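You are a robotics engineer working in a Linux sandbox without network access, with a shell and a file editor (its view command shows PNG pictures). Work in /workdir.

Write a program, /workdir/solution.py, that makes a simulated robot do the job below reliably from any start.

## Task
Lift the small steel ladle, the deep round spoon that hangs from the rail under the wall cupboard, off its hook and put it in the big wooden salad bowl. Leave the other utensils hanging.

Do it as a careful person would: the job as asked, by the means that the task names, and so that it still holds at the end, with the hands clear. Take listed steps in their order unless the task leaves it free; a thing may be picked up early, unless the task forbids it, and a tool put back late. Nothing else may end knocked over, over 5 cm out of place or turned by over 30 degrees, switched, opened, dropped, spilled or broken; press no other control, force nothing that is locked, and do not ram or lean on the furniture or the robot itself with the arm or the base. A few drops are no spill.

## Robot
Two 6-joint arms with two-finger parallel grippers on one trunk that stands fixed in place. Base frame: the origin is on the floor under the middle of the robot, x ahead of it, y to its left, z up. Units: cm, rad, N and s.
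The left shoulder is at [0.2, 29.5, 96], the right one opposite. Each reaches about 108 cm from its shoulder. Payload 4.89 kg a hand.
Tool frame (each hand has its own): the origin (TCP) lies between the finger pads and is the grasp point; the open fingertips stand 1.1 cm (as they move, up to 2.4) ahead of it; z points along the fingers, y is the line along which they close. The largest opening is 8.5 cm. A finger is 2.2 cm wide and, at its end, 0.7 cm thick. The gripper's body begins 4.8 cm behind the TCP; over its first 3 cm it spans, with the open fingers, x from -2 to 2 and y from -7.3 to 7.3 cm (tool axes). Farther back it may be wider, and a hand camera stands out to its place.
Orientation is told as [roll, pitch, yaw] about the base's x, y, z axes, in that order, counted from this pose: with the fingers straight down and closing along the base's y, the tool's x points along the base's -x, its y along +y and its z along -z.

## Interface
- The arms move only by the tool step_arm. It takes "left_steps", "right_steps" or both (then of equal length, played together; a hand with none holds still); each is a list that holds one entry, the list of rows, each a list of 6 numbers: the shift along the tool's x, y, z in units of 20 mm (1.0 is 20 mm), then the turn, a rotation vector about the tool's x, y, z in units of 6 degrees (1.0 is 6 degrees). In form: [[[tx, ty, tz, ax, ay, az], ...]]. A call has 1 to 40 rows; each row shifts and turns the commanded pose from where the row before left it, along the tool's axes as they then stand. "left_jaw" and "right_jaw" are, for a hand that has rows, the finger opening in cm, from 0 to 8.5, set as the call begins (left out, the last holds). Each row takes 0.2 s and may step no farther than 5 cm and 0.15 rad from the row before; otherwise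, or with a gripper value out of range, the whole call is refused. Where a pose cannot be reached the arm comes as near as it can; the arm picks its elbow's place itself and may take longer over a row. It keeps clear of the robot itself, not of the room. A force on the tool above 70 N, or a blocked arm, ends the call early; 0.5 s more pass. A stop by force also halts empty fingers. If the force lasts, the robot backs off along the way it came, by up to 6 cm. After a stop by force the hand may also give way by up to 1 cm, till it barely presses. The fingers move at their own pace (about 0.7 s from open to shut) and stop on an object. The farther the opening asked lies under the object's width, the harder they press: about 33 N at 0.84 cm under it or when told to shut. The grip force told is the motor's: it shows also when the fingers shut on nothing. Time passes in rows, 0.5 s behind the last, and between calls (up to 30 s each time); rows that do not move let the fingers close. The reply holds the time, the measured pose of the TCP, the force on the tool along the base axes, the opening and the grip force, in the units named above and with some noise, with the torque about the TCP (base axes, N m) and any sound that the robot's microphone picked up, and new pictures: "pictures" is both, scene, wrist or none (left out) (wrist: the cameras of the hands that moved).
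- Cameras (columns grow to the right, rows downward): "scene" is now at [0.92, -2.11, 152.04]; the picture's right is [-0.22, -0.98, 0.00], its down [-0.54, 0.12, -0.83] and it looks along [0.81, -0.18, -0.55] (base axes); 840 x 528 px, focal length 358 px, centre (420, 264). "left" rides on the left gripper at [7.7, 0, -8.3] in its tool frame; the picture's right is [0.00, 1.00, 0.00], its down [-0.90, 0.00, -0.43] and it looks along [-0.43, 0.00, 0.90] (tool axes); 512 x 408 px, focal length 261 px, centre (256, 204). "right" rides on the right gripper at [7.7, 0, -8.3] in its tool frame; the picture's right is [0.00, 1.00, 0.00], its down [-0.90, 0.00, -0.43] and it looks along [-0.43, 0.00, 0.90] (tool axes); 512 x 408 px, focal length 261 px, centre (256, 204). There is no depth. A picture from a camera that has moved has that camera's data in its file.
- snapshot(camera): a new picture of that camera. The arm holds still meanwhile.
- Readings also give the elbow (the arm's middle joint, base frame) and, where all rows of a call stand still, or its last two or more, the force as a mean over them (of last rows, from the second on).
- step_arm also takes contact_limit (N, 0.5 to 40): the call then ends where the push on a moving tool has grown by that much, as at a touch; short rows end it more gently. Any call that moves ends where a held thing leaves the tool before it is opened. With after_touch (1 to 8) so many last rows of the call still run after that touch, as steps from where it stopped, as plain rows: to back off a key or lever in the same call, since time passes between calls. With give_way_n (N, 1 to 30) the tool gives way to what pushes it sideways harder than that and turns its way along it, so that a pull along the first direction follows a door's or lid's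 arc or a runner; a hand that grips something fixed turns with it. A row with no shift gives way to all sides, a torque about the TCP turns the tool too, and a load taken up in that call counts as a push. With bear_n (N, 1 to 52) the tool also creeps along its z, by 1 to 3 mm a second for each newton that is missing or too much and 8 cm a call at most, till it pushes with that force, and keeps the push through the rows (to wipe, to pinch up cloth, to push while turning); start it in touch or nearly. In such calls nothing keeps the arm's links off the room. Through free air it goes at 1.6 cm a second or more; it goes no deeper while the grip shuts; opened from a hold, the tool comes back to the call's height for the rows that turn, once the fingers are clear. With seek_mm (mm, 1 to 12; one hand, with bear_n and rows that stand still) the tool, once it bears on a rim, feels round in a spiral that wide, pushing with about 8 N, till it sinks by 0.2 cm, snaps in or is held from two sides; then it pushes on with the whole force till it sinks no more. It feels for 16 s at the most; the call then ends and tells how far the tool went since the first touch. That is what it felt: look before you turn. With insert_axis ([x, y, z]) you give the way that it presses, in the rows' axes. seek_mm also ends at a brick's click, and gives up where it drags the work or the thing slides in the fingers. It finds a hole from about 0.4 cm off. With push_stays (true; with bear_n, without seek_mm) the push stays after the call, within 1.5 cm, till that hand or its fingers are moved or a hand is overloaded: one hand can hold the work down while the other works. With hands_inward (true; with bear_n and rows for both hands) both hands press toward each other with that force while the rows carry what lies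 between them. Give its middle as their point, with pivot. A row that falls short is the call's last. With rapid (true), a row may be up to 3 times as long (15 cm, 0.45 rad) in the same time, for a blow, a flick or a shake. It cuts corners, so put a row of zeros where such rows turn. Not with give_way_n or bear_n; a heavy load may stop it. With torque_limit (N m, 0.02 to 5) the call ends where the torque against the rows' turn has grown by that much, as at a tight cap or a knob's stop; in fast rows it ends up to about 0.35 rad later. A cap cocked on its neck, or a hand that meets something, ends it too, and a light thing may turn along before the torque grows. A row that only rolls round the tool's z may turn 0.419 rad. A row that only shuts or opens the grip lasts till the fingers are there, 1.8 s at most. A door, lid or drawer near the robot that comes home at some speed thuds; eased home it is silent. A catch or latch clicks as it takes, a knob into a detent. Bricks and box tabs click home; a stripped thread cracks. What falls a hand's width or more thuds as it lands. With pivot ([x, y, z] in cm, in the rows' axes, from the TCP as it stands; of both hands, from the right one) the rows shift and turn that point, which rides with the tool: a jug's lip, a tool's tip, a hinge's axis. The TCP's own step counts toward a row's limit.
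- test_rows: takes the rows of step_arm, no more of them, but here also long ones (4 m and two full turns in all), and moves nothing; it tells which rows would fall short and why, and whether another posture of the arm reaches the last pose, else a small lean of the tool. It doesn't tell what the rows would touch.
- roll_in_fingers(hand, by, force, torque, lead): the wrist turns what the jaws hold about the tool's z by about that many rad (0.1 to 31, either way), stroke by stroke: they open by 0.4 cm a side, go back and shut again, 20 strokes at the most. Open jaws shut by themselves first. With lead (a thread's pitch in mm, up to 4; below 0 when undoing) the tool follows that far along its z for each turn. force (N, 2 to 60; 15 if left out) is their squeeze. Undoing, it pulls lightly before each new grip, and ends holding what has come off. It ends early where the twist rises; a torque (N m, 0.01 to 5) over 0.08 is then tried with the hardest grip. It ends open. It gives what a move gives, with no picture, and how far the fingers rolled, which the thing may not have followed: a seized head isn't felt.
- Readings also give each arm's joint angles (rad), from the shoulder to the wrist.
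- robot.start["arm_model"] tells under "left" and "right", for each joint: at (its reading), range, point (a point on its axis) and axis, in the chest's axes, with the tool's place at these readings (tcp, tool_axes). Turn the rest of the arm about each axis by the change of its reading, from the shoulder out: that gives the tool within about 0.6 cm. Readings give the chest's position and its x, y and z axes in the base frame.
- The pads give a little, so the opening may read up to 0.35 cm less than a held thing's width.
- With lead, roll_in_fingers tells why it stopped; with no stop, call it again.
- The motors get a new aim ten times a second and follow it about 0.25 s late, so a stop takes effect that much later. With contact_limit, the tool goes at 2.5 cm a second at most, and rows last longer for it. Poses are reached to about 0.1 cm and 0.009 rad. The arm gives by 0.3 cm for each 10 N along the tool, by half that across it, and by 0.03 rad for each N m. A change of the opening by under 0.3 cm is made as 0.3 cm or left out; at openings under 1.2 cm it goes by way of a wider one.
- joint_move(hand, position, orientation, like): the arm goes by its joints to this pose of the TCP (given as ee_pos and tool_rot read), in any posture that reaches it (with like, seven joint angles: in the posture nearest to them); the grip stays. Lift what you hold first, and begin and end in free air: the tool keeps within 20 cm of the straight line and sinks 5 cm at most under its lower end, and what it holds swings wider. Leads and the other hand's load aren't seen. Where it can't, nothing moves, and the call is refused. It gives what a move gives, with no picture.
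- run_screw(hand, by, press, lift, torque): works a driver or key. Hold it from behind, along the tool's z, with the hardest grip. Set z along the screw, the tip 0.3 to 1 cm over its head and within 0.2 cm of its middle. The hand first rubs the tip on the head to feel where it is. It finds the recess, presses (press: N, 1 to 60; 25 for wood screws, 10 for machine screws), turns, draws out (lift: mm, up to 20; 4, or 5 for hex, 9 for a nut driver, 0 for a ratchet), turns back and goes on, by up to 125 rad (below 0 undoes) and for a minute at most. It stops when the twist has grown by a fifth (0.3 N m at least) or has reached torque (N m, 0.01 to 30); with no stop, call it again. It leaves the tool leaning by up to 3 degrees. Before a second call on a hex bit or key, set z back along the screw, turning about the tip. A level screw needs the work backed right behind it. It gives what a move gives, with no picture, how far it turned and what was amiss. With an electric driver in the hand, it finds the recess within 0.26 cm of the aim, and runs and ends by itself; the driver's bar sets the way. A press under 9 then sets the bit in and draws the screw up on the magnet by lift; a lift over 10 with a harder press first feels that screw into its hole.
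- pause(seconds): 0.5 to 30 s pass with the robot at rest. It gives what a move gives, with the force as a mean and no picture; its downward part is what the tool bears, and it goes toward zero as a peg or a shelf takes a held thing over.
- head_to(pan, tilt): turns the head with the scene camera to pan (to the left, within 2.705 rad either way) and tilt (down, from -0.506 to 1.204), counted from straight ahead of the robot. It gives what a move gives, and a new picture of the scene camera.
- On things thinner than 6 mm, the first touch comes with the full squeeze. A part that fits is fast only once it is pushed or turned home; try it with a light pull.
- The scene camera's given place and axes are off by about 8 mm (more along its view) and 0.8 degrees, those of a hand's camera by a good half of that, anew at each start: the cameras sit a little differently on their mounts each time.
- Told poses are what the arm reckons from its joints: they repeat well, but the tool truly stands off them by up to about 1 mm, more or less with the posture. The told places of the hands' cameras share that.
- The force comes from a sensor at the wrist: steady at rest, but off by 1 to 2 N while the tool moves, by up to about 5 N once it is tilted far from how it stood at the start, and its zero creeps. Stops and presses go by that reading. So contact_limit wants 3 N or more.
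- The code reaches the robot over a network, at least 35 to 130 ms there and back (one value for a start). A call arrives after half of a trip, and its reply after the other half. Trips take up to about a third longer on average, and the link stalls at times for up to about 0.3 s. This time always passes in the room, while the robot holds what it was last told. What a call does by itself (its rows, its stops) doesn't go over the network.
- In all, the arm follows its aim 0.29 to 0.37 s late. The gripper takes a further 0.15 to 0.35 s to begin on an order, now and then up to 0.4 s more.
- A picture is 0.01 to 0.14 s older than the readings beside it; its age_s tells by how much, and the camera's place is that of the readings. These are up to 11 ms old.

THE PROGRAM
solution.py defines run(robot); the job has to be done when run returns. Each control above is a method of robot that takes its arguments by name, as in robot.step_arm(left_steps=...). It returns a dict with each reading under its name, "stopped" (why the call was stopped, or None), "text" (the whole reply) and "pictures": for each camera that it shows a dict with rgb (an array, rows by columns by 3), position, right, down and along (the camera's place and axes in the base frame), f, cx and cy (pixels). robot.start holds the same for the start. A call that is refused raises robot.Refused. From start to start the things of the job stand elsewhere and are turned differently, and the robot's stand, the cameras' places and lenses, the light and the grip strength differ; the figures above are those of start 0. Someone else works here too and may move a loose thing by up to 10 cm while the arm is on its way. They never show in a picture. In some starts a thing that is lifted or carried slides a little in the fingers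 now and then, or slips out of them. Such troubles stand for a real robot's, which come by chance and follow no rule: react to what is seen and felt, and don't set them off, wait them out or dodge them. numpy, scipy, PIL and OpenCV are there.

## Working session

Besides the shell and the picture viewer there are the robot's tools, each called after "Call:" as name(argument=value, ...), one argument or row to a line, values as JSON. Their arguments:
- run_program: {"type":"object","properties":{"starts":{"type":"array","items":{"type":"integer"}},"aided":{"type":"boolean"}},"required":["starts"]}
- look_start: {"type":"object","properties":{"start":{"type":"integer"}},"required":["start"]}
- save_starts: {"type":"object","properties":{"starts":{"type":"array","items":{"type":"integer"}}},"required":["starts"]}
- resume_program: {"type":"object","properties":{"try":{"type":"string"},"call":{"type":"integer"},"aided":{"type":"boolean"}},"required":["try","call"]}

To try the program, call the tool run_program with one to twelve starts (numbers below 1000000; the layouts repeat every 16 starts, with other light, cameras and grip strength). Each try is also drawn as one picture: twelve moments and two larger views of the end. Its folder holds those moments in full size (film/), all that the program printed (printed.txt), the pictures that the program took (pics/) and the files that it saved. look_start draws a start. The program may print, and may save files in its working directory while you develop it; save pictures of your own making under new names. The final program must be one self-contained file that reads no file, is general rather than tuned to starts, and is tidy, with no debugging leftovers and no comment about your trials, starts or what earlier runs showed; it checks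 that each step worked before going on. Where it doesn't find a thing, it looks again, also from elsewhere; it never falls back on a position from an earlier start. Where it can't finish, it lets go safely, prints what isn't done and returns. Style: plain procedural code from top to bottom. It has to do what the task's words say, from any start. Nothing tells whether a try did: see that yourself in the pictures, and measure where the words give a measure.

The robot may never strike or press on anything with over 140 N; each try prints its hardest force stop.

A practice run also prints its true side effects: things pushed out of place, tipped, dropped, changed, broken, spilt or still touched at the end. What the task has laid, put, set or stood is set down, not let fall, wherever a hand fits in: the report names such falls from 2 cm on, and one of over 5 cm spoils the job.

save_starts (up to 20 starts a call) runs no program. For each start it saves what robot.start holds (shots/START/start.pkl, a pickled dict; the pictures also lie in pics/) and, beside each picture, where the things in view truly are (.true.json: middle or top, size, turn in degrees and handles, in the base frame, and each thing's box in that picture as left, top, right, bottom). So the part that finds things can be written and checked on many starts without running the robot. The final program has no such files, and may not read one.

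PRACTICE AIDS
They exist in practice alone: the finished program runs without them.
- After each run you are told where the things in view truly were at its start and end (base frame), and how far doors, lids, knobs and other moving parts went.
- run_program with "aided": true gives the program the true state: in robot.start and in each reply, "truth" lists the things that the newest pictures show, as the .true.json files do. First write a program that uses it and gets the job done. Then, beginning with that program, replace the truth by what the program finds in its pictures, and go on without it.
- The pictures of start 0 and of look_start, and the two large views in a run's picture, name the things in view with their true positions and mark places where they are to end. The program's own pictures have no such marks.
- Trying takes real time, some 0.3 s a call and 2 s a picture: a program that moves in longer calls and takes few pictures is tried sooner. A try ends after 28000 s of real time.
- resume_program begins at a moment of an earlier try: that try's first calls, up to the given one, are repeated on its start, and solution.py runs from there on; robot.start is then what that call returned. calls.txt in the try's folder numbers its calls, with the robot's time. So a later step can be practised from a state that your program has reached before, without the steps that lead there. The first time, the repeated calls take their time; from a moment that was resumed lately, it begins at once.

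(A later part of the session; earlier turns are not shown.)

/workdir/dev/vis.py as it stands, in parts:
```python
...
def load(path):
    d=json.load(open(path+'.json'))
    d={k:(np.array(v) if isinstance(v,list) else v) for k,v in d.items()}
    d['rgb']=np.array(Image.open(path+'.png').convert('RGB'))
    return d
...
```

Call:
run_program(
  starts=[32,33,34,35,36,37,38,39,40,41,42,43],
  aided=true,
)

```text
start 32: the program crashed; ended at 30 s after 17 calls; force stops 0; side effects: none; picture: runs/011_start32/film.png
truly, at the start (base frame, cm): small ladle middle [97.5, -4.8, 122.6], turned -90.0 degrees; wooden salad bowl middle [54.6, 4.0, 91.5], turned -90.0 degrees
truly, at the end (base frame, cm): small ladle middle [97.5, -4.8, 122.6], turned -90.0 degrees; wooden salad bowl middle [54.6, 4.0, 91.5], turned -90.0 degrees; silicone tipped tongs arm middle [98.4, 6.1, 121.1], turned to -0.0 degrees (shut 0.0, open 12.0); paper towel middle [86.7, 6.5, 129.7], its own corners [[88.7, 14.0, 127.7], [88.4, -1.0, 127.7], [83.4, -1.0, 130.1], [83.4, 14.0, 130.1]], 74% lying open; silicone tipped tongs middle [98.4, 8.7, 123.9], turned -90.0 degrees; paper towel box door middle [82.6, 6.9, 134.3], turned to 0.0 degrees (shut 0.0, open 100.0); solid turner middle [98.5, 14.3, 121.5], turned -90.0 degrees; second screen leaf middle [90.6, -14.1, 105.5], turned to 0.0 degrees (shut 0.0, open 85.0); bamboo paddle middle [113.0, -17.2, 124.0], turned -90.0 degrees; third screen leaf middle [98.2, -21.9, 105.5], turned to -0.0 degrees (shut 0.0, open 165.0); slotted turner middle [98.4, 21.0, 120.9], turned -90.0 degrees; first screen leaf middle [75.4, -14.0, 105.5], turned to 0.0 degrees (shut 0.0, open 165.0); drinking glass middle [87.5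, 12.9, 92.0], turned -90.0 degrees; folding splatter screen middle [98.2, -37.2, 105.5], turned -90.0 degrees; small wooden spoon middle [110.9, 28.4, 106.6], turned -133.0 degrees; brown chopstick middle [108.6, 26.8, 108.1], turned -89.0 degrees
truly, parts that move: paper towel box door turns from 0 (shut) to 100 (open) degrees: 0 at the start, 0 to 0 on the way, 0 at the end; first screen leaf turns from 0 (shut) to 165 (open) degrees: 0 at the start, 0 to 0 on the way, 0 at the end; second screen leaf turns from 0 (shut) to 85 (open) degrees: 0 at the start, 0 to 0 on the way, 0 at the end; silicone tipped tongs arm turns from 0 (shut) to 12 (open) degrees: -0 at the start, -0 to -0 on the way, -0 at the end; third screen leaf turns from 0 (shut) to 165 (open) degrees: -0 at the start, -0 to -0 on the way, -0 at the end; ninth rack link turns from 0 (shut) to 85 (open) degrees: -0 at the start, -0 to -0 on the way, -0 at the end
Traceback (most recent call last):
  File "solution.py", line 436, in run
    rest, t2 = resting_pose(bowl, held)
               ~~~~~~~~~~~~^^^^^^^^^^^^
  File "solution.py", line 361, in resting_pose
    tool = turn("y", REST_PITCH) @ held[1].T
                                   ~~~~^^^
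TypeError: 'NoneType' object is not subscriptable

start 33: the program ran to its end; ended at 57 s after 31 calls; force stops 0; side effects: ladle was dropped, not set down; picture: runs/011_start33/film.png
truly, at the start (base frame, cm): small ladle middle [87.5, 0.2, 122.6], turned -90.0 degrees; wooden salad bowl middle [47.0, 9.0, 91.5], turned -90.0 degrees; paper towel box door middle [72.6, 12.0, 134.3], turned to 0.0 degrees (shut 0.0, open 100.0); first screen leaf middle [65.4, -9.0, 105.5], turned to 0.0 degrees (shut 0.0, open 165.0); paper towel middle [76.7, 11.5, 129.7], its own corners [[78.7, 19.0, 127.7], [78.4, 4.0, 127.7], [73.4, 4.0, 130.1], [73.4, 19.0, 130.1]], 74% lying open
truly, at the end (base frame, cm): small ladle middle [84.5, -1.9, 91.8], turned -99.0 degrees; wooden salad bowl middle [47.0, 9.0, 91.5], turned -90.0 degrees; paper towel box door middle [72.6, 12.0, 134.3], turned to 0.0 degrees (shut 0.0, open 100.0); first screen leaf middle [65.4, -9.0, 105.5], turned to -0.0 degrees (shut 0.0, open 165.0); drinking glass middle [77.5, 17.9, 92.0], turned -90.0 degrees; solid turner middle [88.5, 19.3, 121.5], turned -90.0 degrees; silicone tipped tongs arm middle [88.4, 11.1, 121.1], turned to -0.0 degrees (shut 0.0, open 12.0); silicone tipped tongs middle [88.4, 13.7, 123.9], turned -90.0 degrees; ninth rack link middle [63.1, 28.5, 86.4], turned to -0.0 degrees (shut 0.0, open 85.0); slotted turner middle [88.4, 26.0, 120.9], turned -90.0 degrees; second screen leaf middle [80.6, -9.1, 105.5], turned to 0.0 degrees (shut 0.0, open 85.0); eighth rack link middle [63.1, 31.8, 86.4], turned to -0.0 degrees (shut 0.0, open 85.0); steel spoon rest middle [73.0, -2.2, 86.6], turned -82.0 degrees; seventh rack link middle [63.1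, 35.1, 86.4], turned to 0.0 degrees (shut 0.0, open 85.0); sixth rack link middle [63.1, 38.5, 86.4], turned to -0.0 degrees (shut 0.0, open 85.0); fifth rack link middle [63.1, 41.8, 86.4], turned to -0.0 degrees (shut 0.0, open 85.0)
truly, parts that move: paper towel box door turns from 0 (shut) to 100 (open) degrees: 0 at the start, 0 to 0 on the way, 0 at the end; first screen leaf turns from 0 (shut) to 165 (open) degrees: 0 at the start, 0 to 0 on the way, -0 at the end; ninth rack link turns from 0 (shut) to 85 (open) degrees: -0 at the start, -0 to -0 on the way, -0 at the end; eighth rack link turns from 0 (shut) to 85 (open) degrees: -0 at the start, -0 to -0 on the way, -0 at the end; silicone tipped tongs arm turns from 0 (shut) to 12 (open) degrees: -0 at the start, -0 to -0 on the way, -0 at the end; seventh rack link turns from 0 (shut) to 85 (open) degrees: 0 at the start, 0 to 0 on the way, 0 at the end; sixth rack link turns from 0 (shut) to 85 (open) degrees: -0 at the start, -0 to -0 on the way, -0 at the end; second screen leaf turns from 0 (shut) to 85 (open) degrees: 0 at the start, 0 to 0 on the way, 0 at the end
drop 1.30 [ 88.52   0.12 120.94] [ 74.29  -0.23 117.67]

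start 34: the program ran to its end; ended at 54 s after 33 calls; force stops 0; side effects: none; picture: runs/011_start34/film.png
truly, at the start (base frame, cm): small ladle middle [97.5, -4.8, 122.6], turned -90.0 degrees; wooden salad bowl middle [56.2, 12.9, 91.5], turned -87.0 degrees
truly, at the end (base frame, cm): small ladle middle [93.9, -8.5, 91.4], turned -65.0 degrees; wooden salad bowl middle [56.2, 12.9, 91.5], turned -87.0 degrees; paper towel middle [86.7, 6.5, 129.7], its own corners [[88.7, 14.0, 127.7], [88.4, -1.0, 127.7], [83.4, -1.0, 130.1], [83.4, 14.0, 130.1]], 74% lying open; paper towel box door middle [82.6, 6.9, 134.3], turned to 0.0 degrees (shut 0.0, open 100.0); first screen leaf middle [75.4, -14.0, 105.5], turned to -0.3 degrees (shut 0.0, open 165.0); drinking glass middle [87.5, 12.9, 92.0], turned -90.0 degrees; solid turner middle [98.5, 14.3, 121.5], turned -90.0 degrees; silicone tipped tongs arm middle [98.4, 6.1, 121.1], turned to -0.0 degrees (shut 0.0, open 12.0); slotted turner middle [98.4, 21.0, 120.9], turned -90.0 degrees; ninth rack link middle [73.1, 23.5, 86.4], turned to -0.0 degrees (shut 0.0, open 85.0); second screen leaf middle [90.6, -14.1, 105.5], turned to 0.2 degrees (shut 0.0, open 85.0); eighth rack link middle [73.1, 26.8, 86.4], turned to -0.0 degrees (shut 0.0, open 85.0); seventh rack link middle [73.1, 30.1, 86.4], turned to 0.0 degrees (shut 0.0, open 85.0); steel spoon rest middle [87.9, -3.7, 86.6], turned -81.0 degrees; sixth rack link middle [73.1, 33.4, 86.4], turned to -0.0 degrees (shut 0.0, open 85.0); fifth rack link middle [73.1, 36.8, 86.4], turned to -0.0 degrees (shut 0.0, open 85.0)
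truly, parts that move: paper towel box door turns from 0 (shut) to 100 (open) degrees: 0 at the start, 0 to 0 on the way, 0 at the end; first screen leaf turns from 0 (shut) to 165 (open) degrees: 0 at the start, -0.3 to 0 on the way, -0.3 at the end; second screen leaf turns from 0 (shut) to 85 (open) degrees: 0 at the start, 0 to 0.2 on the way, 0.2 at the end; silicone tipped tongs arm turns from 0 (shut) to 12 (open) degrees: -0 at the start, -0 to -0 on the way, -0 at the end; third screen leaf turns from 0 (shut) to 165 (open) degrees: -0 at the start, -0 to -0 on the way, 0 at the end; ninth rack link turns from 0 (shut) to 85 (open) degrees: -0 at the start, -0 to -0 on the way, -0 at the end; eighth rack link turns from 0 (shut) to 85 (open) degrees: -0 at the start, -0 to -0 on the way, -0 at the end; seventh rack link turns from 0 (shut) to 85 (open) degrees: 0 at the start, 0 to 0 on the way, 0 at the end
drop 0.04 [ 98.49  -4.65 121.16] [ 94.29  -4.74 123.27]

start 35: the program ran to its end; ended at 56 s after 30 calls; force stops 0; side effects: none; picture: runs/011_start35/film.png
truly, at the start (base frame, cm): small ladle middle [92.5, 0.2, 122.6], turned -90.0 degrees; wooden salad bowl middle [51.2, 9.0, 91.5], turned -90.0 degrees
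truly, at the end (base frame, cm): small ladle middle [79.8, 3.9, 90.1], turned 18.0 degrees; wooden salad bowl middle [51.2, 9.0, 91.5], turned -90.0 degrees; paper towel middle [81.7, 11.5, 129.7], its own corners [[83.7, 19.0, 127.7], [83.4, 4.0, 127.7], [78.4, 4.0, 130.1], [78.4, 19.0, 130.1]], 74% lying open; paper towel box door middle [77.6, 11.9, 134.3], turned to 0.0 degrees (shut 0.0, open 100.0); first screen leaf middle [70.4, -9.0, 105.5], turned to 0.0 degrees (shut 0.0, open 165.0); drinking glass middle [82.5, 17.9, 92.0], turned -90.0 degrees; solid turner middle [93.5, 19.3, 121.5], turned -90.0 degrees; silicone tipped tongs arm middle [93.4, 11.1, 121.1], turned to -0.0 degrees (shut 0.0, open 12.0); silicone tipped tongs middle [93.4, 13.7, 123.9], turned -90.0 degrees; ninth rack link middle [68.1, 28.5, 86.4], turned to -0.0 degrees (shut 0.0, open 85.0); slotted turner middle [93.4, 26.0, 120.9], turned -90.0 degrees; second screen leaf middle [85.6, -9.1, 105.5], turned to 0.0 degrees (shut 0.0, open 85.0); eighth rack link middle [68.1, 31.8, 86.4], turned to -0.0 degrees (shut 0.0, open 85.0); steel spoon rest middle [77.2, -2.2, 86.6], turned -82.0 degrees; seventh rack link middle [68.1, 35.1, 86.4], turned to 0.0 degrees (shut 0.0, open 85.0); sixth rack link middle [68.1, 38.4, 86.4], turned to -0.0 degrees (shut 0.0, open 85.0)
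truly, parts that move: paper towel box door turns from 0 (shut) to 100 (open) degrees: 0 at the start, 0 to 0 on the way, 0 at the end; first screen leaf turns from 0 (shut) to 165 (open) degrees: 0 at the start, 0 to 0 on the way, 0 at the end; ninth rack link turns from 0 (shut) to 85 (open) degrees: -0 at the start, -0 to -0 on the way, -0 at the end; eighth rack link turns from 0 (shut) to 85 (open) degrees: -0 at the start, -0 to -0 on the way, -0 at the end; seventh rack link turns from 0 (shut) to 85 (open) degrees: 0 at the start, 0 to 0 on the way, 0 at the end; second screen leaf turns from 0 (shut) to 85 (open) degrees: 0 at the start, 0 to 0 on the way, 0 at the end; silicone tipped tongs arm turns from 0 (shut) to 12 (open) degrees: -0 at the start, -0 to -0 on the way, -0 at the end; third screen leaf turns from 0 (shut) to 165 (open) degrees: -0 at the start, -0 to -0 on the way, -0 at the end
drop 0.89 [ 93.47   0.1  121.07] [ 84.11  -0.29 118.64]

start 36: the program ran to its end; ended at 54 s after 31 calls; force stops 0; side effects: ladle was dropped, not set down; picture: runs/011_start36/film.png
truly, at the start (base frame, cm): small ladle middle [92.5, -4.8, 122.6], turned -90.0 degrees; wooden salad bowl middle [51.0, 4.0, 91.5], turned -90.0 degrees; first screen leaf middle [70.4, -14.0, 105.5], turned to 0.0 degrees (shut 0.0, open 165.0); paper towel box door middle [77.6, 7.0, 134.3], turned to 0.0 degrees (shut 0.0, open 100.0)
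truly, at the end (base frame, cm): small ladle middle [88.1, -8.8, 91.3], turned -120.0 degrees; wooden salad bowl middle [51.0, 4.0, 91.5], turned -90.0 degrees; paper towel box door middle [77.6, 7.0, 134.3], turned to 0.0 degrees (shut 0.0, open 100.0); first screen leaf middle [70.4, -14.0, 105.5], turned to -0.1 degrees (shut 0.0, open 165.0); drinking glass middle [82.5, 12.9, 92.0], turned -90.0 degrees; solid turner middle [93.5, 14.3, 121.5], turned -90.0 degrees; silicone tipped tongs arm middle [93.4, 6.1, 121.1], turned to -0.0 degrees (shut 0.0, open 12.0); ninth rack link middle [68.1, 23.5, 86.4], turned to -0.0 degrees (shut 0.0, open 85.0); slotted turner middle [93.4, 21.0, 120.9], turned -90.0 degrees; second screen leaf middle [85.6, -14.1, 105.5], turned to 0.0 degrees (shut 0.0, open 85.0); eighth rack link middle [68.1, 26.8, 86.4], turned to -0.0 degrees (shut 0.0, open 85.0); steel spoon rest middle [77.0, -7.2, 86.6], turned -82.0 degrees; seventh rack link middle [68.1, 30.1, 86.4], turned to 0.0 degrees (shut 0.0, open 85.0); sixth rack link middle [68.1, 33.5, 86.4], turned to -0.0 degrees (shut 0.0, open 85.0); fifth rack link middle [68.1, 36.8, 86.4], turned to -0.0 degrees (shut 0.0, open 85.0); fourth rack link middle [68.1, 40.1, 86.4], turned to 0.0 degrees (shut 0.0, open 85.0)
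truly, parts that move: first screen leaf turns from 0 (shut) to 165 (open) degrees: 0 at the start, -0.1 to 0 on the way, -0.1 at the end; paper towel box door turns from 0 (shut) to 100 (open) degrees: 0 at the start, 0 to 0 on the way, 0 at the end; ninth rack link turns from 0 (shut) to 85 (open) degrees: -0 at the start, -0 to -0 on the way, -0 at the end; eighth rack link turns from 0 (shut) to 85 (open) degrees: -0 at the start, -0 to -0 on the way, -0 at the end; seventh rack link turns from 0 (shut) to 85 (open) degrees: 0 at the start, 0 to 0 on the way, 0 at the end; sixth rack link turns from 0 (shut) to 85 (open) degrees: -0 at the start, -0 to -0 on the way, -0 at the end; second screen leaf turns from 0 (shut) to 85 (open) degrees: 0 at the start, 0 to 0 on the way, 0 at the end; silicone tipped tongs arm turns from 0 (shut) to 12 (open) degrees: -0 at the start, -0 to -0 on the way, -0 at the end
drop 1.34 [ 93.53  -4.92 120.97] [ 78.78  -5.24 117.69]

start 37: the program ran to its end; ended at 54 s after 31 calls; force stops 0; side effects: none; picture: runs/011_start37/film.png
truly, at the start (base frame, cm): small ladle middle [92.5, 0.2, 122.6], turned -90.0 degrees; wooden salad bowl middle [51.3, 9.0, 91.5], turned -90.0 degrees; first screen leaf middle [70.4, -9.0, 105.5], turned to 0.0 degrees (shut 0.0, open 165.0)
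truly, at the end (base frame, cm): small ladle middle [58.4, 7.3, 93.4], turned -89.0 degrees; wooden salad bowl middle [51.3, 9.0, 91.5], turned -90.0 degrees; paper towel middle [81.7, 11.5, 129.7], its own corners [[83.7, 19.0, 127.7], [83.4, 4.0, 127.7], [78.4, 4.0, 130.1], [78.4, 19.0, 130.1]], 74% lying open; paper towel box door middle [77.6, 12.0, 134.3], turned to 0.0 degrees (shut 0.0, open 100.0); first screen leaf middle [70.4, -9.0, 105.5], turned to 0.0 degrees (shut 0.0, open 165.0); drinking glass middle [82.5, 17.9, 92.0], turned -90.0 degrees; solid turner middle [93.5, 19.3, 121.5], turned -90.0 degrees; silicone tipped tongs arm middle [93.4, 11.1, 121.1], turned to -0.0 degrees (shut 0.0, open 12.0); silicone tipped tongs middle [93.4, 13.7, 123.9], turned -90.0 degrees; ninth rack link middle [68.1, 28.5, 86.4], turned to -0.0 degrees (shut 0.0, open 85.0); slotted turner middle [93.4, 26.0, 120.9], turned -90.0 degrees; second screen leaf middle [85.6, -9.1, 105.5], turned to 0.0 degrees (shut 0.0, open 85.0); eighth rack link middle [68.1, 31.8, 86.4], turned to -0.0 degrees (shut 0.0, open 85.0); steel spoon rest middle [77.3, -2.2, 86.6], turned -82.0 degrees; seventh rack link middle [68.1, 35.1, 86.4], turned to 0.0 degrees (shut 0.0, open 85.0); sixth rack link middle [68.1, 38.5, 86.4], turned to -0.0 degrees (shut 0.0, open 85.0)
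truly, parts that move: first screen leaf turns from 0 (shut) to 165 (open) degrees: 0 at the start, 0 to 0 on the way, 0 at the end; paper towel box door turns from 0 (shut) to 100 (open) degrees: 0 at the start, 0 to 0 on the way, 0 at the end; ninth rack link turns from 0 (shut) to 85 (open) degrees: -0 at the start, -0 to -0 on the way, -0 at the end; eighth rack link turns from 0 (shut) to 85 (open) degrees: -0 at the start, -0 to -0 on the way, -0 at the end; seventh rack link turns from 0 (shut) to 85 (open) degrees: 0 at the start, 0 to 0 on the way, 0 at the end; second screen leaf turns from 0 (shut) to 85 (open) degrees: 0 at the start, 0 to 0 on the way, 0 at the end; silicone tipped tongs arm turns from 0 (shut) to 12 (open) degrees: -0 at the start, -0 to -0 on the way, -0 at the end; third screen leaf turns from 0 (shut) to 165 (open) degrees: -0 at the start, -0 to -0 on the way, -0 at the end
drop 2.81 [ 93.54   0.21 121.01] [ 55.28   7.13 113.76]

start 38: the program ran to its end; ended at 55 s after 30 calls; force stops 0; side effects: ladle was dropped, not set down; picture: runs/011_start38/film.png
truly, at the start (base frame, cm): small ladle middle [87.5, 0.2, 122.6], turned -90.0 degrees; wooden salad bowl middle [46.2, 9.0, 91.5], turned -90.0 degrees; paper towel box door middle [72.6, 11.9, 134.3], turned to 0.0 degrees (shut 0.0, open 100.0); first screen leaf middle [65.4, -9.0, 105.5], turned to 0.0 degrees (shut 0.0, open 165.0)
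truly, at the end (base frame, cm): small ladle middle [83.8, 2.4, 91.3], turned -45.0 degrees; wooden salad bowl middle [46.2, 9.0, 91.5], turned -90.0 degrees; paper towel box door middle [72.6, 11.9, 134.3], turned to 0.0 degrees (shut 0.0, open 100.0); first screen leaf middle [65.4, -9.0, 105.5], turned to 0.0 degrees (shut 0.0, open 165.0); drinking glass middle [77.5, 17.9, 92.0], turned -90.0 degrees; solid turner middle [88.5, 19.3, 121.5], turned -90.0 degrees; silicone tipped tongs arm middle [88.4, 11.1, 121.1], turned to -0.0 degrees (shut 0.0, open 12.0); silicone tipped tongs middle [88.4, 13.7, 123.9], turned -90.0 degrees; ninth rack link middle [63.1, 28.5, 86.4], turned to -0.0 degrees (shut 0.0, open 85.0); slotted turner middle [88.4, 26.0, 120.9], turned -90.0 degrees; second screen leaf middle [80.6, -9.1, 105.5], turned to 0.0 degrees (shut 0.0, open 85.0); eighth rack link middle [63.1, 31.8, 86.4], turned to -0.0 degrees (shut 0.0, open 85.0); steel spoon rest middle [72.2, -2.2, 86.6], turned -82.0 degrees; seventh rack link middle [63.1, 35.1, 86.4], turned to 0.0 degrees (shut 0.0, open 85.0); sixth rack link middle [63.1, 38.4, 86.4], turned to -0.0 degrees (shut 0.0, open 85.0); fifth rack link middle [63.1, 41.8, 86.4], turned to -0.0 degrees (shut 0.0, open 85.0)
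truly, parts that move: paper towel box door turns from 0 (shut) to 100 (open) degrees: 0 at the start, 0 to 0 on the way, 0 at the end; first screen leaf turns from 0 (shut) to 165 (open) degrees: 0 at the start, 0 to 0 on the way, 0 at the end; ninth rack link turns from 0 (shut) to 85 (open) degrees: -0 at the start, -0 to -0 on the way, -0 at the end; eighth rack link turns from 0 (shut) to 85 (open) degrees: -0 at the start, -0 to -0 on the way, -0 at the end; silicone tipped tongs arm turns from 0 (shut) to 12 (open) degrees: -0 at the start, -0 to -0 on the way, -0 at the end; seventh rack link turns from 0 (shut) to 85 (open) degrees: 0 at the start, 0 to 0 on the way, 0 at the end; sixth rack link turns from 0 (shut) to 85 (open) degrees: -0 at the start, -0 to -0 on the way, -0 at the end; fifth rack link turns from 0 (shut) to 85 (open) degrees: -0 at the start, -0 to -0 on the way, -0 at the end
drop 0.97 [ 88.3    0.13 121.05] [ 78.48  -0.37 118.2 ]

start 39: the program ran to its end; ended at 58 s after 31 calls; force stops 0; side effects: ladle was dropped, not set down; picture: runs/011_start39/film.png
truly, at the start (base frame, cm): small ladle middle [92.5, -4.8, 122.6], turned -90.0 degrees; wooden salad bowl middle [57.0, 8.1, 91.5], turned -90.0 degrees; paper towel box door middle [77.6, 7.0, 134.3], turned to 0.0 degrees (shut 0.0, open 100.0); first screen leaf middle [70.4, -14.0, 105.5], turned to 0.0 degrees (shut 0.0, open 165.0)
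truly, at the end (base frame, cm): small ladle middle [76.1, -2.9, 88.5], turned -74.0 degrees; wooden salad bowl middle [57.0, 8.1, 91.5], turned -90.0 degrees; paper towel middle [81.7, 6.5, 129.7], its own corners [[83.7, 14.0, 127.7], [83.4, -1.0, 127.7], [78.4, -1.0, 130.1], [78.4, 14.0, 130.1]], 74% lying open; paper towel box door middle [77.6, 7.0, 134.3], turned to 0.0 degrees (shut 0.0, open 100.0); first screen leaf middle [70.4, -14.0, 105.5], turned to 0.0 degrees (shut 0.0, open 165.0); drinking glass middle [82.5, 12.9, 92.0], turned -90.0 degrees; solid turner middle [93.5, 14.3, 121.5], turned -90.0 degrees; silicone tipped tongs arm middle [93.4, 6.1, 121.1], turned to -0.0 degrees (shut 0.0, open 12.0); ninth rack link middle [68.1, 23.5, 86.4], turned to -0.0 degrees (shut 0.0, open 85.0); slotted turner middle [93.4, 21.0, 120.9], turned -90.0 degrees; second screen leaf middle [85.6, -14.1, 105.5], turned to 0.0 degrees (shut 0.0, open 85.0); eighth rack link middle [68.1, 26.8, 86.4], turned to -0.0 degrees (shut 0.0, open 85.0); seventh rack link middle [68.1, 30.1, 86.4], turned to 0.0 degrees (shut 0.0, open 85.0); steel spoon rest middle [82.8, -3.1, 86.6], turned -82.0 degrees; sixth rack link middle [68.1, 33.5, 86.4], turned to -0.0 degrees (shut 0.0, open 85.0); fifth rack link middle [68.1, 36.8, 86.4], turned to -0.0 degrees (shut 0.0, open 85.0)
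truly, parts that move: paper towel box door turns from 0 (shut) to 100 (open) degrees: 0 at the start, 0 to 0 on the way, 0 at the end; first screen leaf turns from 0 (shut) to 165 (open) degrees: 0 at the start, 0 to 0 on the way, 0 at the end; ninth rack link turns from 0 (shut) to 85 (open) degrees: -0 at the start, -0 to -0 on the way, -0 at the end; eighth rack link turns from 0 (shut) to 85 (open) degrees: -0 at the start, -0 to -0 on the way, -0 at the end; seventh rack link turns from 0 (shut) to 85 (open) degrees: 0 at the start, 0 to 0 on the way, 0 at the end; sixth rack link turns from 0 (shut) to 85 (open) degrees: -0 at the start, -0 to -0 on the way, -0 at the end; second screen leaf turns from 0 (shut) to 85 (open) degrees: 0 at the start, 0 to 0 on the way, 0 at the end; silicone tipped tongs arm turns from 0 (shut) to 12 (open) degrees: -0 at the start, -0 to -0 on the way, -0 at the end
drop 2.12 [ 93.37  -4.71 120.97] [ 67.99  -2.98 116.27]

start 40: the program ran to its end; ended at 57 s after 31 calls; force stops 0; side effects: none; picture: runs/011_start40/film.png
truly, at the start (base frame, cm): small ladle middle [92.5, 0.2, 122.6], turned -90.0 degrees; wooden salad bowl middle [51.3, 12.5, 91.5], turned -176.0 degrees; paper towel box door middle [77.6, 11.9, 134.3], turned to 0.0 degrees (shut 0.0, open 100.0); first screen leaf middle [70.4, -9.0, 105.5], turned to 0.0 degrees (shut 0.0, open 165.0)
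truly, at the end (base frame, cm): small ladle middle [54.9, 13.7, 92.5], turned -85.0 degrees; wooden salad bowl middle [51.3, 12.5, 91.5], turned -176.0 degrees; paper towel middle [81.7, 11.5, 129.7], its own corners [[83.7, 19.0, 127.7], [83.4, 4.0, 127.7], [78.4, 4.0, 130.1], [78.4, 19.0, 130.1]], 74% lying open; paper towel box door middle [77.6, 11.9, 134.3], turned to 0.0 degrees (shut 0.0, open 100.0); first screen leaf middle [70.4, -9.0, 105.5], turned to 0.0 degrees (shut 0.0, open 165.0); drinking glass middle [82.5, 17.9, 92.0], turned -90.0 degrees; solid turner middle [93.5, 19.3, 121.5], turned -90.0 degrees; silicone tipped tongs arm middle [93.4, 11.1, 121.1], turned to -0.0 degrees (shut 0.0, open 12.0); silicone tipped tongs middle [93.4, 13.7, 123.9], turned -90.0 degrees; ninth rack link middle [68.1, 28.5, 86.4], turned to -0.0 degrees (shut 0.0, open 85.0); slotted turner middle [93.4, 26.0, 120.9], turned -90.0 degrees; second screen leaf middle [85.6, -9.1, 105.5], turned to 0.0 degrees (shut 0.0, open 85.0); eighth rack link middle [68.1, 31.8, 86.4], turned to -0.0 degrees (shut 0.0, open 85.0); seventh rack link middle [68.1, 35.1, 86.4], turned to 0.0 degrees (shut 0.0, open 85.0); steel spoon rest middle [83.0, 0.3, 86.6], turned -82.0 degrees; sixth rack link middle [68.1, 38.4, 86.4], turned to -0.0 degrees (shut 0.0, open 85.0)
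truly, parts that move: paper towel box door turns from 0 (shut) to 100 (open) degrees: 0 at the start, 0 to 0 on the way, 0 at the end; first screen leaf turns from 0 (shut) to 165 (open) degrees: 0 at the start, 0 to 0 on the way, 0 at the end; ninth rack link turns from 0 (shut) to 85 (open) degrees: -0 at the start, -0 to -0 on the way, -0 at the end; eighth rack link turns from 0 (shut) to 85 (open) degrees: -0 at the start, -0 to -0 on the way, -0 at the end; seventh rack link turns from 0 (shut) to 85 (open) degrees: 0 at the start, 0 to 0 on the way, 0 at the end; second screen leaf turns from 0 (shut) to 85 (open) degrees: 0 at the start, 0 to 0 on the way, 0 at the end; silicone tipped tongs arm turns from 0 (shut) to 12 (open) degrees: -0 at the start, -0 to -0 on the way, -0 at the end; third screen leaf turns from 0 (shut) to 165 (open) degrees: -0 at the start, -0 to -0 on the way, -0 at the end
drop 2.66 [ 93.51   0.26 120.93] [ 58.41   7.83 113.86]

start 41: the program ran to its end; ended at 60 s after 31 calls; force stops 0; side effects: ladle was dropped, not set down; picture: runs/011_start41/film.png
truly, at the start (base frame, cm): small ladle middle [92.5, -4.8, 122.6], turned -90.0 degrees; wooden salad bowl middle [52.1, 7.0, 91.5], turned 101.0 degrees; first screen leaf middle [70.4, -14.0, 105.5], turned to 0.0 degrees (shut 0.0, open 165.0); paper towel box door middle [77.6, 6.9, 134.3], turned to 0.0 degrees (shut 0.0, open 100.0)
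truly, at the end (base frame, cm): small ladle middle [87.3, 4.0, 90.0], turned -2.0 degrees; wooden salad bowl middle [52.1, 7.0, 91.5], turned 101.0 degrees; paper towel middle [81.7, 6.5, 129.7], its own corners [[83.7, 14.0, 127.7], [83.4, -1.0, 127.7], [78.4, -1.0, 130.1], [78.4, 14.0, 130.1]], 74% lying open; paper towel box door middle [77.6, 6.9, 134.3], turned to 0.0 degrees (shut 0.0, open 100.0); first screen leaf middle [70.4, -14.0, 105.5], turned to 0.0 degrees (shut 0.0, open 165.0); drinking glass middle [82.5, 12.9, 92.0], turned -90.0 degrees; solid turner middle [93.5, 14.3, 121.5], turned -90.0 degrees; silicone tipped tongs arm middle [93.4, 6.1, 121.1], turned to -0.0 degrees (shut 0.0, open 12.0); ninth rack link middle [68.1, 23.5, 86.4], turned to -0.0 degrees (shut 0.0, open 85.0); slotted turner middle [93.4, 21.0, 120.9], turned -90.0 degrees; second screen leaf middle [85.6, -14.1, 105.5], turned to 0.0 degrees (shut 0.0, open 85.0); eighth rack link middle [68.1, 26.8, 86.4], turned to -0.0 degrees (shut 0.0, open 85.0); steel spoon rest middle [82.8, -2.4, 86.6], turned -81.0 degrees; seventh rack link middle [68.1, 30.1, 86.4], turned to 0.0 degrees (shut 0.0, open 85.0); sixth rack link middle [68.1, 33.4, 86.4], turned to -0.0 degrees (shut 0.0, open 85.0); fifth rack link middle [68.1, 36.8, 86.4], turned to -0.0 degrees (shut 0.0, open 85.0)
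truly, parts that move: first screen leaf turns from 0 (shut) to 165 (open) degrees: 0 at the start, 0 to 0 on the way, 0 at the end; paper towel box door turns from 0 (shut) to 100 (open) degrees: 0 at the start, 0 to 0 on the way, 0 at the end; ninth rack link turns from 0 (shut) to 85 (open) degrees: -0 at the start, -0 to -0 on the way, -0 at the end; eighth rack link turns from 0 (shut) to 85 (open) degrees: -0 at the start, -0 to -0 on the way, -0 at the end; seventh rack link turns from 0 (shut) to 85 (open) degrees: 0 at the start, 0 to 0 on the way, 0 at the end; sixth rack link turns from 0 (shut) to 85 (open) degrees: -0 at the start, -0 to -0 on the way, -0 at the end; fifth rack link turns from 0 (shut) to 85 (open) degrees: -0 at the start, -0 to -0 on the way, -0 at the end; second screen leaf turns from 0 (shut) to 85 (open) degrees: 0 at the start, 0 to 0 on the way, 0 at the end
drop 1.13 [ 93.48  -4.82 120.71] [ 81.64  -5.27 117.64]

start 42: the program ran to its end; ended at 55 s after 31 calls; force stops 0; side effects: none; picture: runs/011_start42/film.png
truly, at the start (base frame, cm): small ladle middle [92.5, 5.2, 122.6], turned -90.0 degrees; wooden salad bowl middle [51.6, 14.0, 91.5], turned -90.0 degrees; first screen leaf middle [70.4, -4.0, 105.5], turned to 0.0 degrees (shut 0.0, open 165.0)
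truly, at the end (base frame, cm): small ladle middle [74.5, 10.0, 88.3], turned -89.0 degrees; wooden salad bowl middle [51.6, 14.0, 91.5], turned -90.0 degrees; paper towel middle [81.7, 16.5, 129.7], its own corners [[83.7, 24.0, 127.7], [83.4, 9.0, 127.7], [78.4, 9.0, 130.1], [78.4, 24.0, 130.1]], 74% lying open; paper towel box door middle [77.6, 16.9, 134.3], turned to 0.0 degrees (shut 0.0, open 100.0); first screen leaf middle [70.4, -4.0, 105.5], turned to 0.0 degrees (shut 0.0, open 165.0); drinking glass middle [82.5, 22.9, 92.0], turned -90.0 degrees; solid turner middle [93.5, 24.3, 121.5], turned -90.0 degrees; silicone tipped tongs arm middle [93.4, 16.1, 121.1], turned to -0.0 degrees (shut 0.0, open 12.0); silicone tipped tongs middle [93.4, 18.7, 123.9], turned -90.0 degrees; ninth rack link middle [68.1, 33.5, 86.4], turned to -0.0 degrees (shut 0.0, open 85.0); slotted turner middle [93.4, 31.0, 120.9], turned -90.0 degrees; second screen leaf middle [85.6, -4.1, 105.5], turned to 0.0 degrees (shut 0.0, open 85.0); eighth rack link middle [68.1, 36.8, 86.4], turned to -0.0 degrees (shut 0.0, open 85.0); steel spoon rest middle [77.6, 2.8, 86.6], turned -82.0 degrees; seventh rack link middle [68.1, 40.1, 86.4], turned to 0.0 degrees (shut 0.0, open 85.0); sixth rack link middle [68.1, 43.4, 86.4], turned to -0.0 degrees (shut 0.0, open 85.0)
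truly, parts that move: first screen leaf turns from 0 (shut) to 165 (open) degrees: 0 at the start, 0 to 0 on the way, 0 at the end; paper towel box door turns from 0 (shut) to 100 (open) degrees: 0 at the start, 0 to 0 on the way, 0 at the end; ninth rack link turns from 0 (shut) to 85 (open) degrees: -0 at the start, -0 to -0 on the way, -0 at the end; second screen leaf turns from 0 (shut) to 85 (open) degrees: 0 at the start, 0 to 0 on the way, 0 at the end; silicone tipped tongs arm turns from 0 (shut) to 12 (open) degrees: -0 at the start, -0 to -0 on the way, -0 at the end; third screen leaf turns from 0 (shut) to 165 (open) degrees: -0 at the start, -0 to -0 on the way, -0 at the end; eighth rack link turns from 0 (shut) to 85 (open) degrees: -0 at the start, -0 to -0 on the way, -0 at the end; seventh rack link turns from 0 (shut) to 85 (open) degrees: 0 at the start, 0 to 0 on the way, 0 at the end
drop 2.34 [ 93.39   5.17 120.86] [ 64.23   8.04 114.48]

start 43: the program ran to its end; ended at 56 s after 31 calls; force stops 0; side effects: none; picture: runs/011_start43/film.png
truly, at the start (base frame, cm): small ladle middle [92.5, 0.2, 122.6], turned -90.0 degrees; wooden salad bowl middle [50.7, 9.7, 91.5], turned -81.0 degrees; paper towel box door middle [77.6, 12.0, 134.3], turned to 0.0 degrees (shut 0.0, open 100.0); first screen leaf middle [70.4, -9.0, 105.5], turned to 0.0 degrees (shut 0.0, open 165.0)
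truly, at the end (base frame, cm): small ladle middle [76.5, 3.3, 88.5], turned -64.0 degrees; wooden salad bowl middle [50.7, 9.7, 91.5], turned -81.0 degrees; paper towel middle [81.7, 11.5, 129.7], its own corners [[83.7, 19.0, 127.7], [83.4, 4.0, 127.7], [78.4, 4.0, 130.1], [78.4, 19.0, 130.1]], 74% lying open; paper towel box door middle [77.6, 12.0, 134.3], turned to 0.0 degrees (shut 0.0, open 100.0); first screen leaf middle [70.4, -9.0, 105.5], turned to 0.0 degrees (shut 0.0, open 165.0); drinking glass middle [82.5, 17.9, 92.0], turned -90.0 degrees; solid turner middle [93.5, 19.3, 121.5], turned -90.0 degrees; silicone tipped tongs arm middle [93.4, 11.1, 121.1], turned to -0.0 degrees (shut 0.0, open 12.0); silicone tipped tongs middle [93.4, 13.7, 123.9], turned -90.0 degrees; ninth rack link middle [68.1, 28.5, 86.4], turned to -0.0 degrees (shut 0.0, open 85.0); slotted turner middle [93.4, 26.0, 120.9], turned -90.0 degrees; second screen leaf middle [85.6, -9.1, 105.5], turned to 0.0 degrees (shut 0.0, open 85.0); eighth rack link middle [68.1, 31.8, 86.4], turned to -0.0 degrees (shut 0.0, open 85.0); steel spoon rest middle [83.0, 3.5, 86.6], turned -82.0 degrees; seventh rack link middle [68.1, 35.1, 86.4], turned to 0.0 degrees (shut 0.0, open 85.0); sixth rack link middle [68.1, 38.5, 86.4], turned to -0.0 degrees (shut 0.0, open 85.0)
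truly, parts that move: paper towel box door turns from 0 (shut) to 100 (open) degrees: 0 at the start, 0 to 0 on the way, 0 at the end; first screen leaf turns from 0 (shut) to 165 (open) degrees: 0 at the start, 0 to 0 on the way, 0 at the end; ninth rack link turns from 0 (shut) to 85 (open) degrees: -0 at the start, -0 to -0 on the way, -0 at the end; eighth rack link turns from 0 (shut) to 85 (open) degrees: -0 at the start, -0 to -0 on the way, -0 at the end; seventh rack link turns from 0 (shut) to 85 (open) degrees: 0 at the start, 0 to 0 on the way, 0 at the end; second screen leaf turns from 0 (shut) to 85 (open) degrees: 0 at the start, 0 to 0 on the way, 0 at the end; silicone tipped tongs arm turns from 0 (shut) to 12 (open) degrees: -0 at the start, -0 to -0 on the way, -0 at the end; third screen leaf turns from 0 (shut) to 165 (open) degrees: -0 at the start, -0 to -0 on the way, -0 at the end
drop 2.00 [ 93.42   0.33 120.88] [ 69.41   0.37 116.87]
```

```bash
cd /workdir; cut -c1-220 runs/011_start32/log.txt; cat runs/011_start32/calls.txt | tr '\n' ';'; echo; cut -c1-220 runs/010_start2002/log.txt | head -20; ls runs/011_start32/pics/*.png
```

```text
move right [ 28 -42 135] [ 27.93 -41.95 135.04] [ 0.5  0.7 -0.5] 8.51 0.00 None
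move left [ 34  38 128] [ 34.    37.99 128.  ] [-0.3  0.1  0.1] 8.51 0.10 None
bowl 0.86 [53.56  3.81 96.32]
hanging 0.22 [ 92.22  -4.79 116.71] [0.04 0.09 0.22]
move left [ 48  22 124] [ 47.96  21.97 123.96] [-0.1 -0.4 -2.3] 8.51 0.00 None
move left [ 66.22  -1.79 120.46] [ 66.26  -1.72 120.59] [-1.1 -0.6 -4.5] 8.51 0.10 None
hanging 0.28 [ 95.79  -4.58 116.06] [0.02 0.28 0.28]
move left [ 82.79  -3.58 120.81] [ 82.71  -3.7  120.84] [-0.9 -0.8 -4.7] 8.51 0.00 None
hanging 0.28 [ 95.7   -4.54 116.26] [0.02 0.14 0.28]
refine 0.30 [ 97.36  -4.81 116.27] [ 1.65 -0.27  0.01 -1.07 -1.38 -2.84]
jaw 4 4.05 0.20 None
move left [ 92.24  -4.82 121.07] [ 92.14  -4.82 121.03] [-0.9 -1.  -4.4] 4.05 0.10 None
refine 0.31 [ 97.95  -4.89 116.28] [ 0.59 -0.08  0.01  0.07 -1.18  1.64]
move left [ 98.59  -4.81 121.12] [ 97.49  -4.66 121.19] [-0.8 -1.1 -4.7] 4.05 0.10 None
move left [ 97.49  -4.66 121.74] [ 97.42  -4.66 121.69] [-0.4 -1.3 -4.8] 4.05 0.10 None
move left [ 95.39  -4.66 123.49] [ 95.53  -4.78 123.49] [-0.4 -1.1 -5. ] 4.05 0.10 None
move left [ 93.49  -4.66 123.49] [ 93.52  -4.53 123.52] [-0.6 -1.3 -4.8] 4.05 0.10 None
1 2.5 s step_arm;2 4.9 s step_arm;3 6.1 s head_to;4 8.9 s step_arm;5 11.7 s step_arm;6 12.6 s step_arm;7 12.8 s test_rows;8 12.8 s test_rows;9 14.7 s step_arm;10 15.5 s step_arm;11 18.1 s step_arm;12 19.7 s step_arm;13 20.6 s step_arm;14 24.1 s step_arm;15 25.3 s step_arm;16 28.0 s step_arm;17 30.0 s step_arm;
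move right [ 28 -42 135] [ 27.98 -41.92 134.96] [-0.5 -0.3 -0.5] 8.51 0.10 None
move left [ 34  38 128] [ 33.98  38.03 127.95] [-0.2 -0.2  0.1] 8.51 0.00 None
bowl 0.78 [56.18 12.44 97.41]
hanging 0.26 [ 94.65  -5.03 117.79] [0.03 0.11 0.26]
move left [ 48  22 124] [ 47.96  22.01 124.  ] [-0.7 -0.3 -0.1] 8.51 0.10 None
move left [ 68.65  -2.03 121.54] [ 68.65  -2.03 121.66] [-1.7 -1.2  0.7] 8.51 0.00 None
hanging 0.40 [ 98.38  -5.65 116.22] [0.03 0.4  0.4 ]
move left [ 85.38  -4.65 120.97] [ 85.36  -4.72 121.05] [-2.3 -1.2  0.2] 8.51 0.10 None
hanging 0.40 [ 98.54  -5.05 116.33] [0.4 0.4 0.4]
refine 0.42 [ 97.72  -4.87 116.22] [-0.82  0.18 -0.11  0.25 -1.84 -0.5 ]
jaw 4 4.00 0.10 None
move left [ 92.56  -4.91 121.03] [ 92.52  -4.89 120.98] [-1.9 -1.1  0.4] 4.00 0.00 None
refine 0.41 [ 97.75  -4.88 116.22] [ 0.03 -0.   -0.   -0.04 -0.04  0.51]
move left [ 98.46  -4.69 121.03] [ 98.43  -4.74 121.04] [-2.6 -1.4  0.6] 4.00 0.00 None
jaw 0 0.76 29.70 None
held 0.44 [ 0.02 -0.15 -0.17 -0.13  1.35] [0.44 0.44 0.31 0.23]
move left [ 98.43  -4.73 121.58] [ 98.45  -4.73 121.55] [-2.  -1.1 -0.2] 0.76 29.80 None
move left [ 96.33  -4.73 123.33] [ 96.31  -4.69 123.38] [-2.  -1.2 -0.1] 0.76 30.20 None
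move left [ 94.43  -4.73 123.33] [ 94.51  -4.68 123.3 ] [-1.7 -1.   0. ] 0.76 29.70 None
move left [ 88.43  -5.23 118.03] [ 88.43  -5.27 118.08] [-1.8 -1.1  0.2] 0.76 30.00 None
runs/011_start32/pics/000_left.png
runs/011_start32/pics/000_right.png
runs/011_start32/pics/000_scene.png
runs/011_start32/pics/003_scene.png
runs/011_start32/pics/007_left.png
runs/011_start32/pics/011_left.png
runs/011_start32/pics/015_left.png
```

```bash
cd /workdir/dev; python3 - <<'E'
import pickle,glob,numpy as np,cv2
from PIL import Image,ImageDraw
ds=sorted(glob.glob('../runs/011_*/drop.pkl'))
W=Image.new('RGB',(512*4,408*6))
for i,f in enumerate(ds):
    D=pickle.load(open(f,'rb'))
    a=Image.fromarray(D['after']['rgb']).crop((330,230,560,413)).resize((512,408),Image.BICUBIC)
    b=Image.fromarray(D['views'][1]['rgb']).rotate(180)
    ImageDraw.Draw(a).text((4,4),f[-16:-9],fill=(255,255,0))
    W.paste(a,(1024*(i%2),408*(i//2)));W.paste(b,(1024*(i%2)+512,408*(i//2)))
    t=[t for T in D['truth'] if T for t in T if t['name']=='small ladle']
    print(f[-16:-9],D['grip'],t[-1] if t else None)
W.crop((0,0,2048,1224)).save('z.png');W.crop((0,1224,2048,2448)).save('z2.png')
E
```

```text
start33 [8.8520e+01 1.2000e-01 1.2094e+02] {'name': 'small ladle', 'centre': [84.5, -1.9, 91.8], 'size': [6.6, 15.4, 14.0], 'yaw': -99.0, 'tilt': 19, 'foot_top_z': [82.5, 101.2]}
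start34 [ 98.49  -4.65 121.16] {'name': 'small ladle', 'centre': [93.9, -8.5, 91.4], 'size': [6.6, 15.4, 14.0], 'yaw': -65.0, 'tilt': 20, 'foot_top_z': [82.0, 100.7]}
start35 [9.3470e+01 1.0000e-01 1.2107e+02] {'name': 'small ladle', 'centre': [79.8, 3.9, 90.1], 'size': [6.6, 15.4, 14.0], 'yaw': 18.0, 'tilt': 38, 'foot_top_z': [79.5, 100.7]}
start36 [ 93.53  -4.92 120.97] {'name': 'small ladle', 'centre': [88.1, -8.8, 91.3], 'size': [6.6, 15.4, 14.0], 'yaw': -120.0, 'tilt': 25, 'foot_top_z': [81.5, 101.0]}
start37 [ 93.54   0.21 121.01] {'name': 'small ladle', 'centre': [58.4, 7.3, 93.4], 'size': [6.6, 15.4, 14.0], 'yaw': -89.0, 'tilt': 6, 'foot_top_z': [85.7, 101.2]}
start38 [ 88.3    0.13 121.05] {'name': 'small ladle', 'centre': [83.8, 2.4, 91.3], 'size': [6.6, 15.4, 14.0], 'yaw': -45.0, 'tilt': 25, 'foot_top_z': [81.5, 101.1]}
start39 [ 93.37  -4.71 120.97] {'name': 'small ladle', 'centre': [76.1, -2.9, 88.5], 'size': [6.6, 15.4, 14.0], 'yaw': -74.0, 'tilt': 74, 'foot_top_z': [80.5, 96.4]}
start40 [ 93.51   0.26 120.93] {'name': 'small ladle', 'centre': [54.9, 13.7, 92.5], 'size': [6.6, 15.4, 14.0], 'yaw': -85.0, 'tilt': 17, 'foot_top_z': [83.4, 101.6]}
start41 [ 93.48  -4.82 120.71] {'name': 'small ladle', 'centre': [87.3, 4.0, 90.0], 'size': [6.6, 15.4, 14.0], 'yaw': -2.0, 'tilt': 39, 'foot_top_z': [79.3, 100.7]}
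start42 [ 93.39   5.17 120.86] {'name': 'small ladle', 'centre': [74.5, 10.0, 88.3], 'size': [6.6, 15.4, 14.0], 'yaw': -89.0, 'tilt': 58, 'foot_top_z': [77.6, 99.0]}
start43 [ 93.42   0.33 120.88] {'name': 'small ladle', 'centre': [76.5, 3.3, 88.5], 'size': [6.6, 15.4, 14.0], 'yaw': -64.0, 'tilt': 74, 'foot_top_z': [80.5, 96.4]}
```

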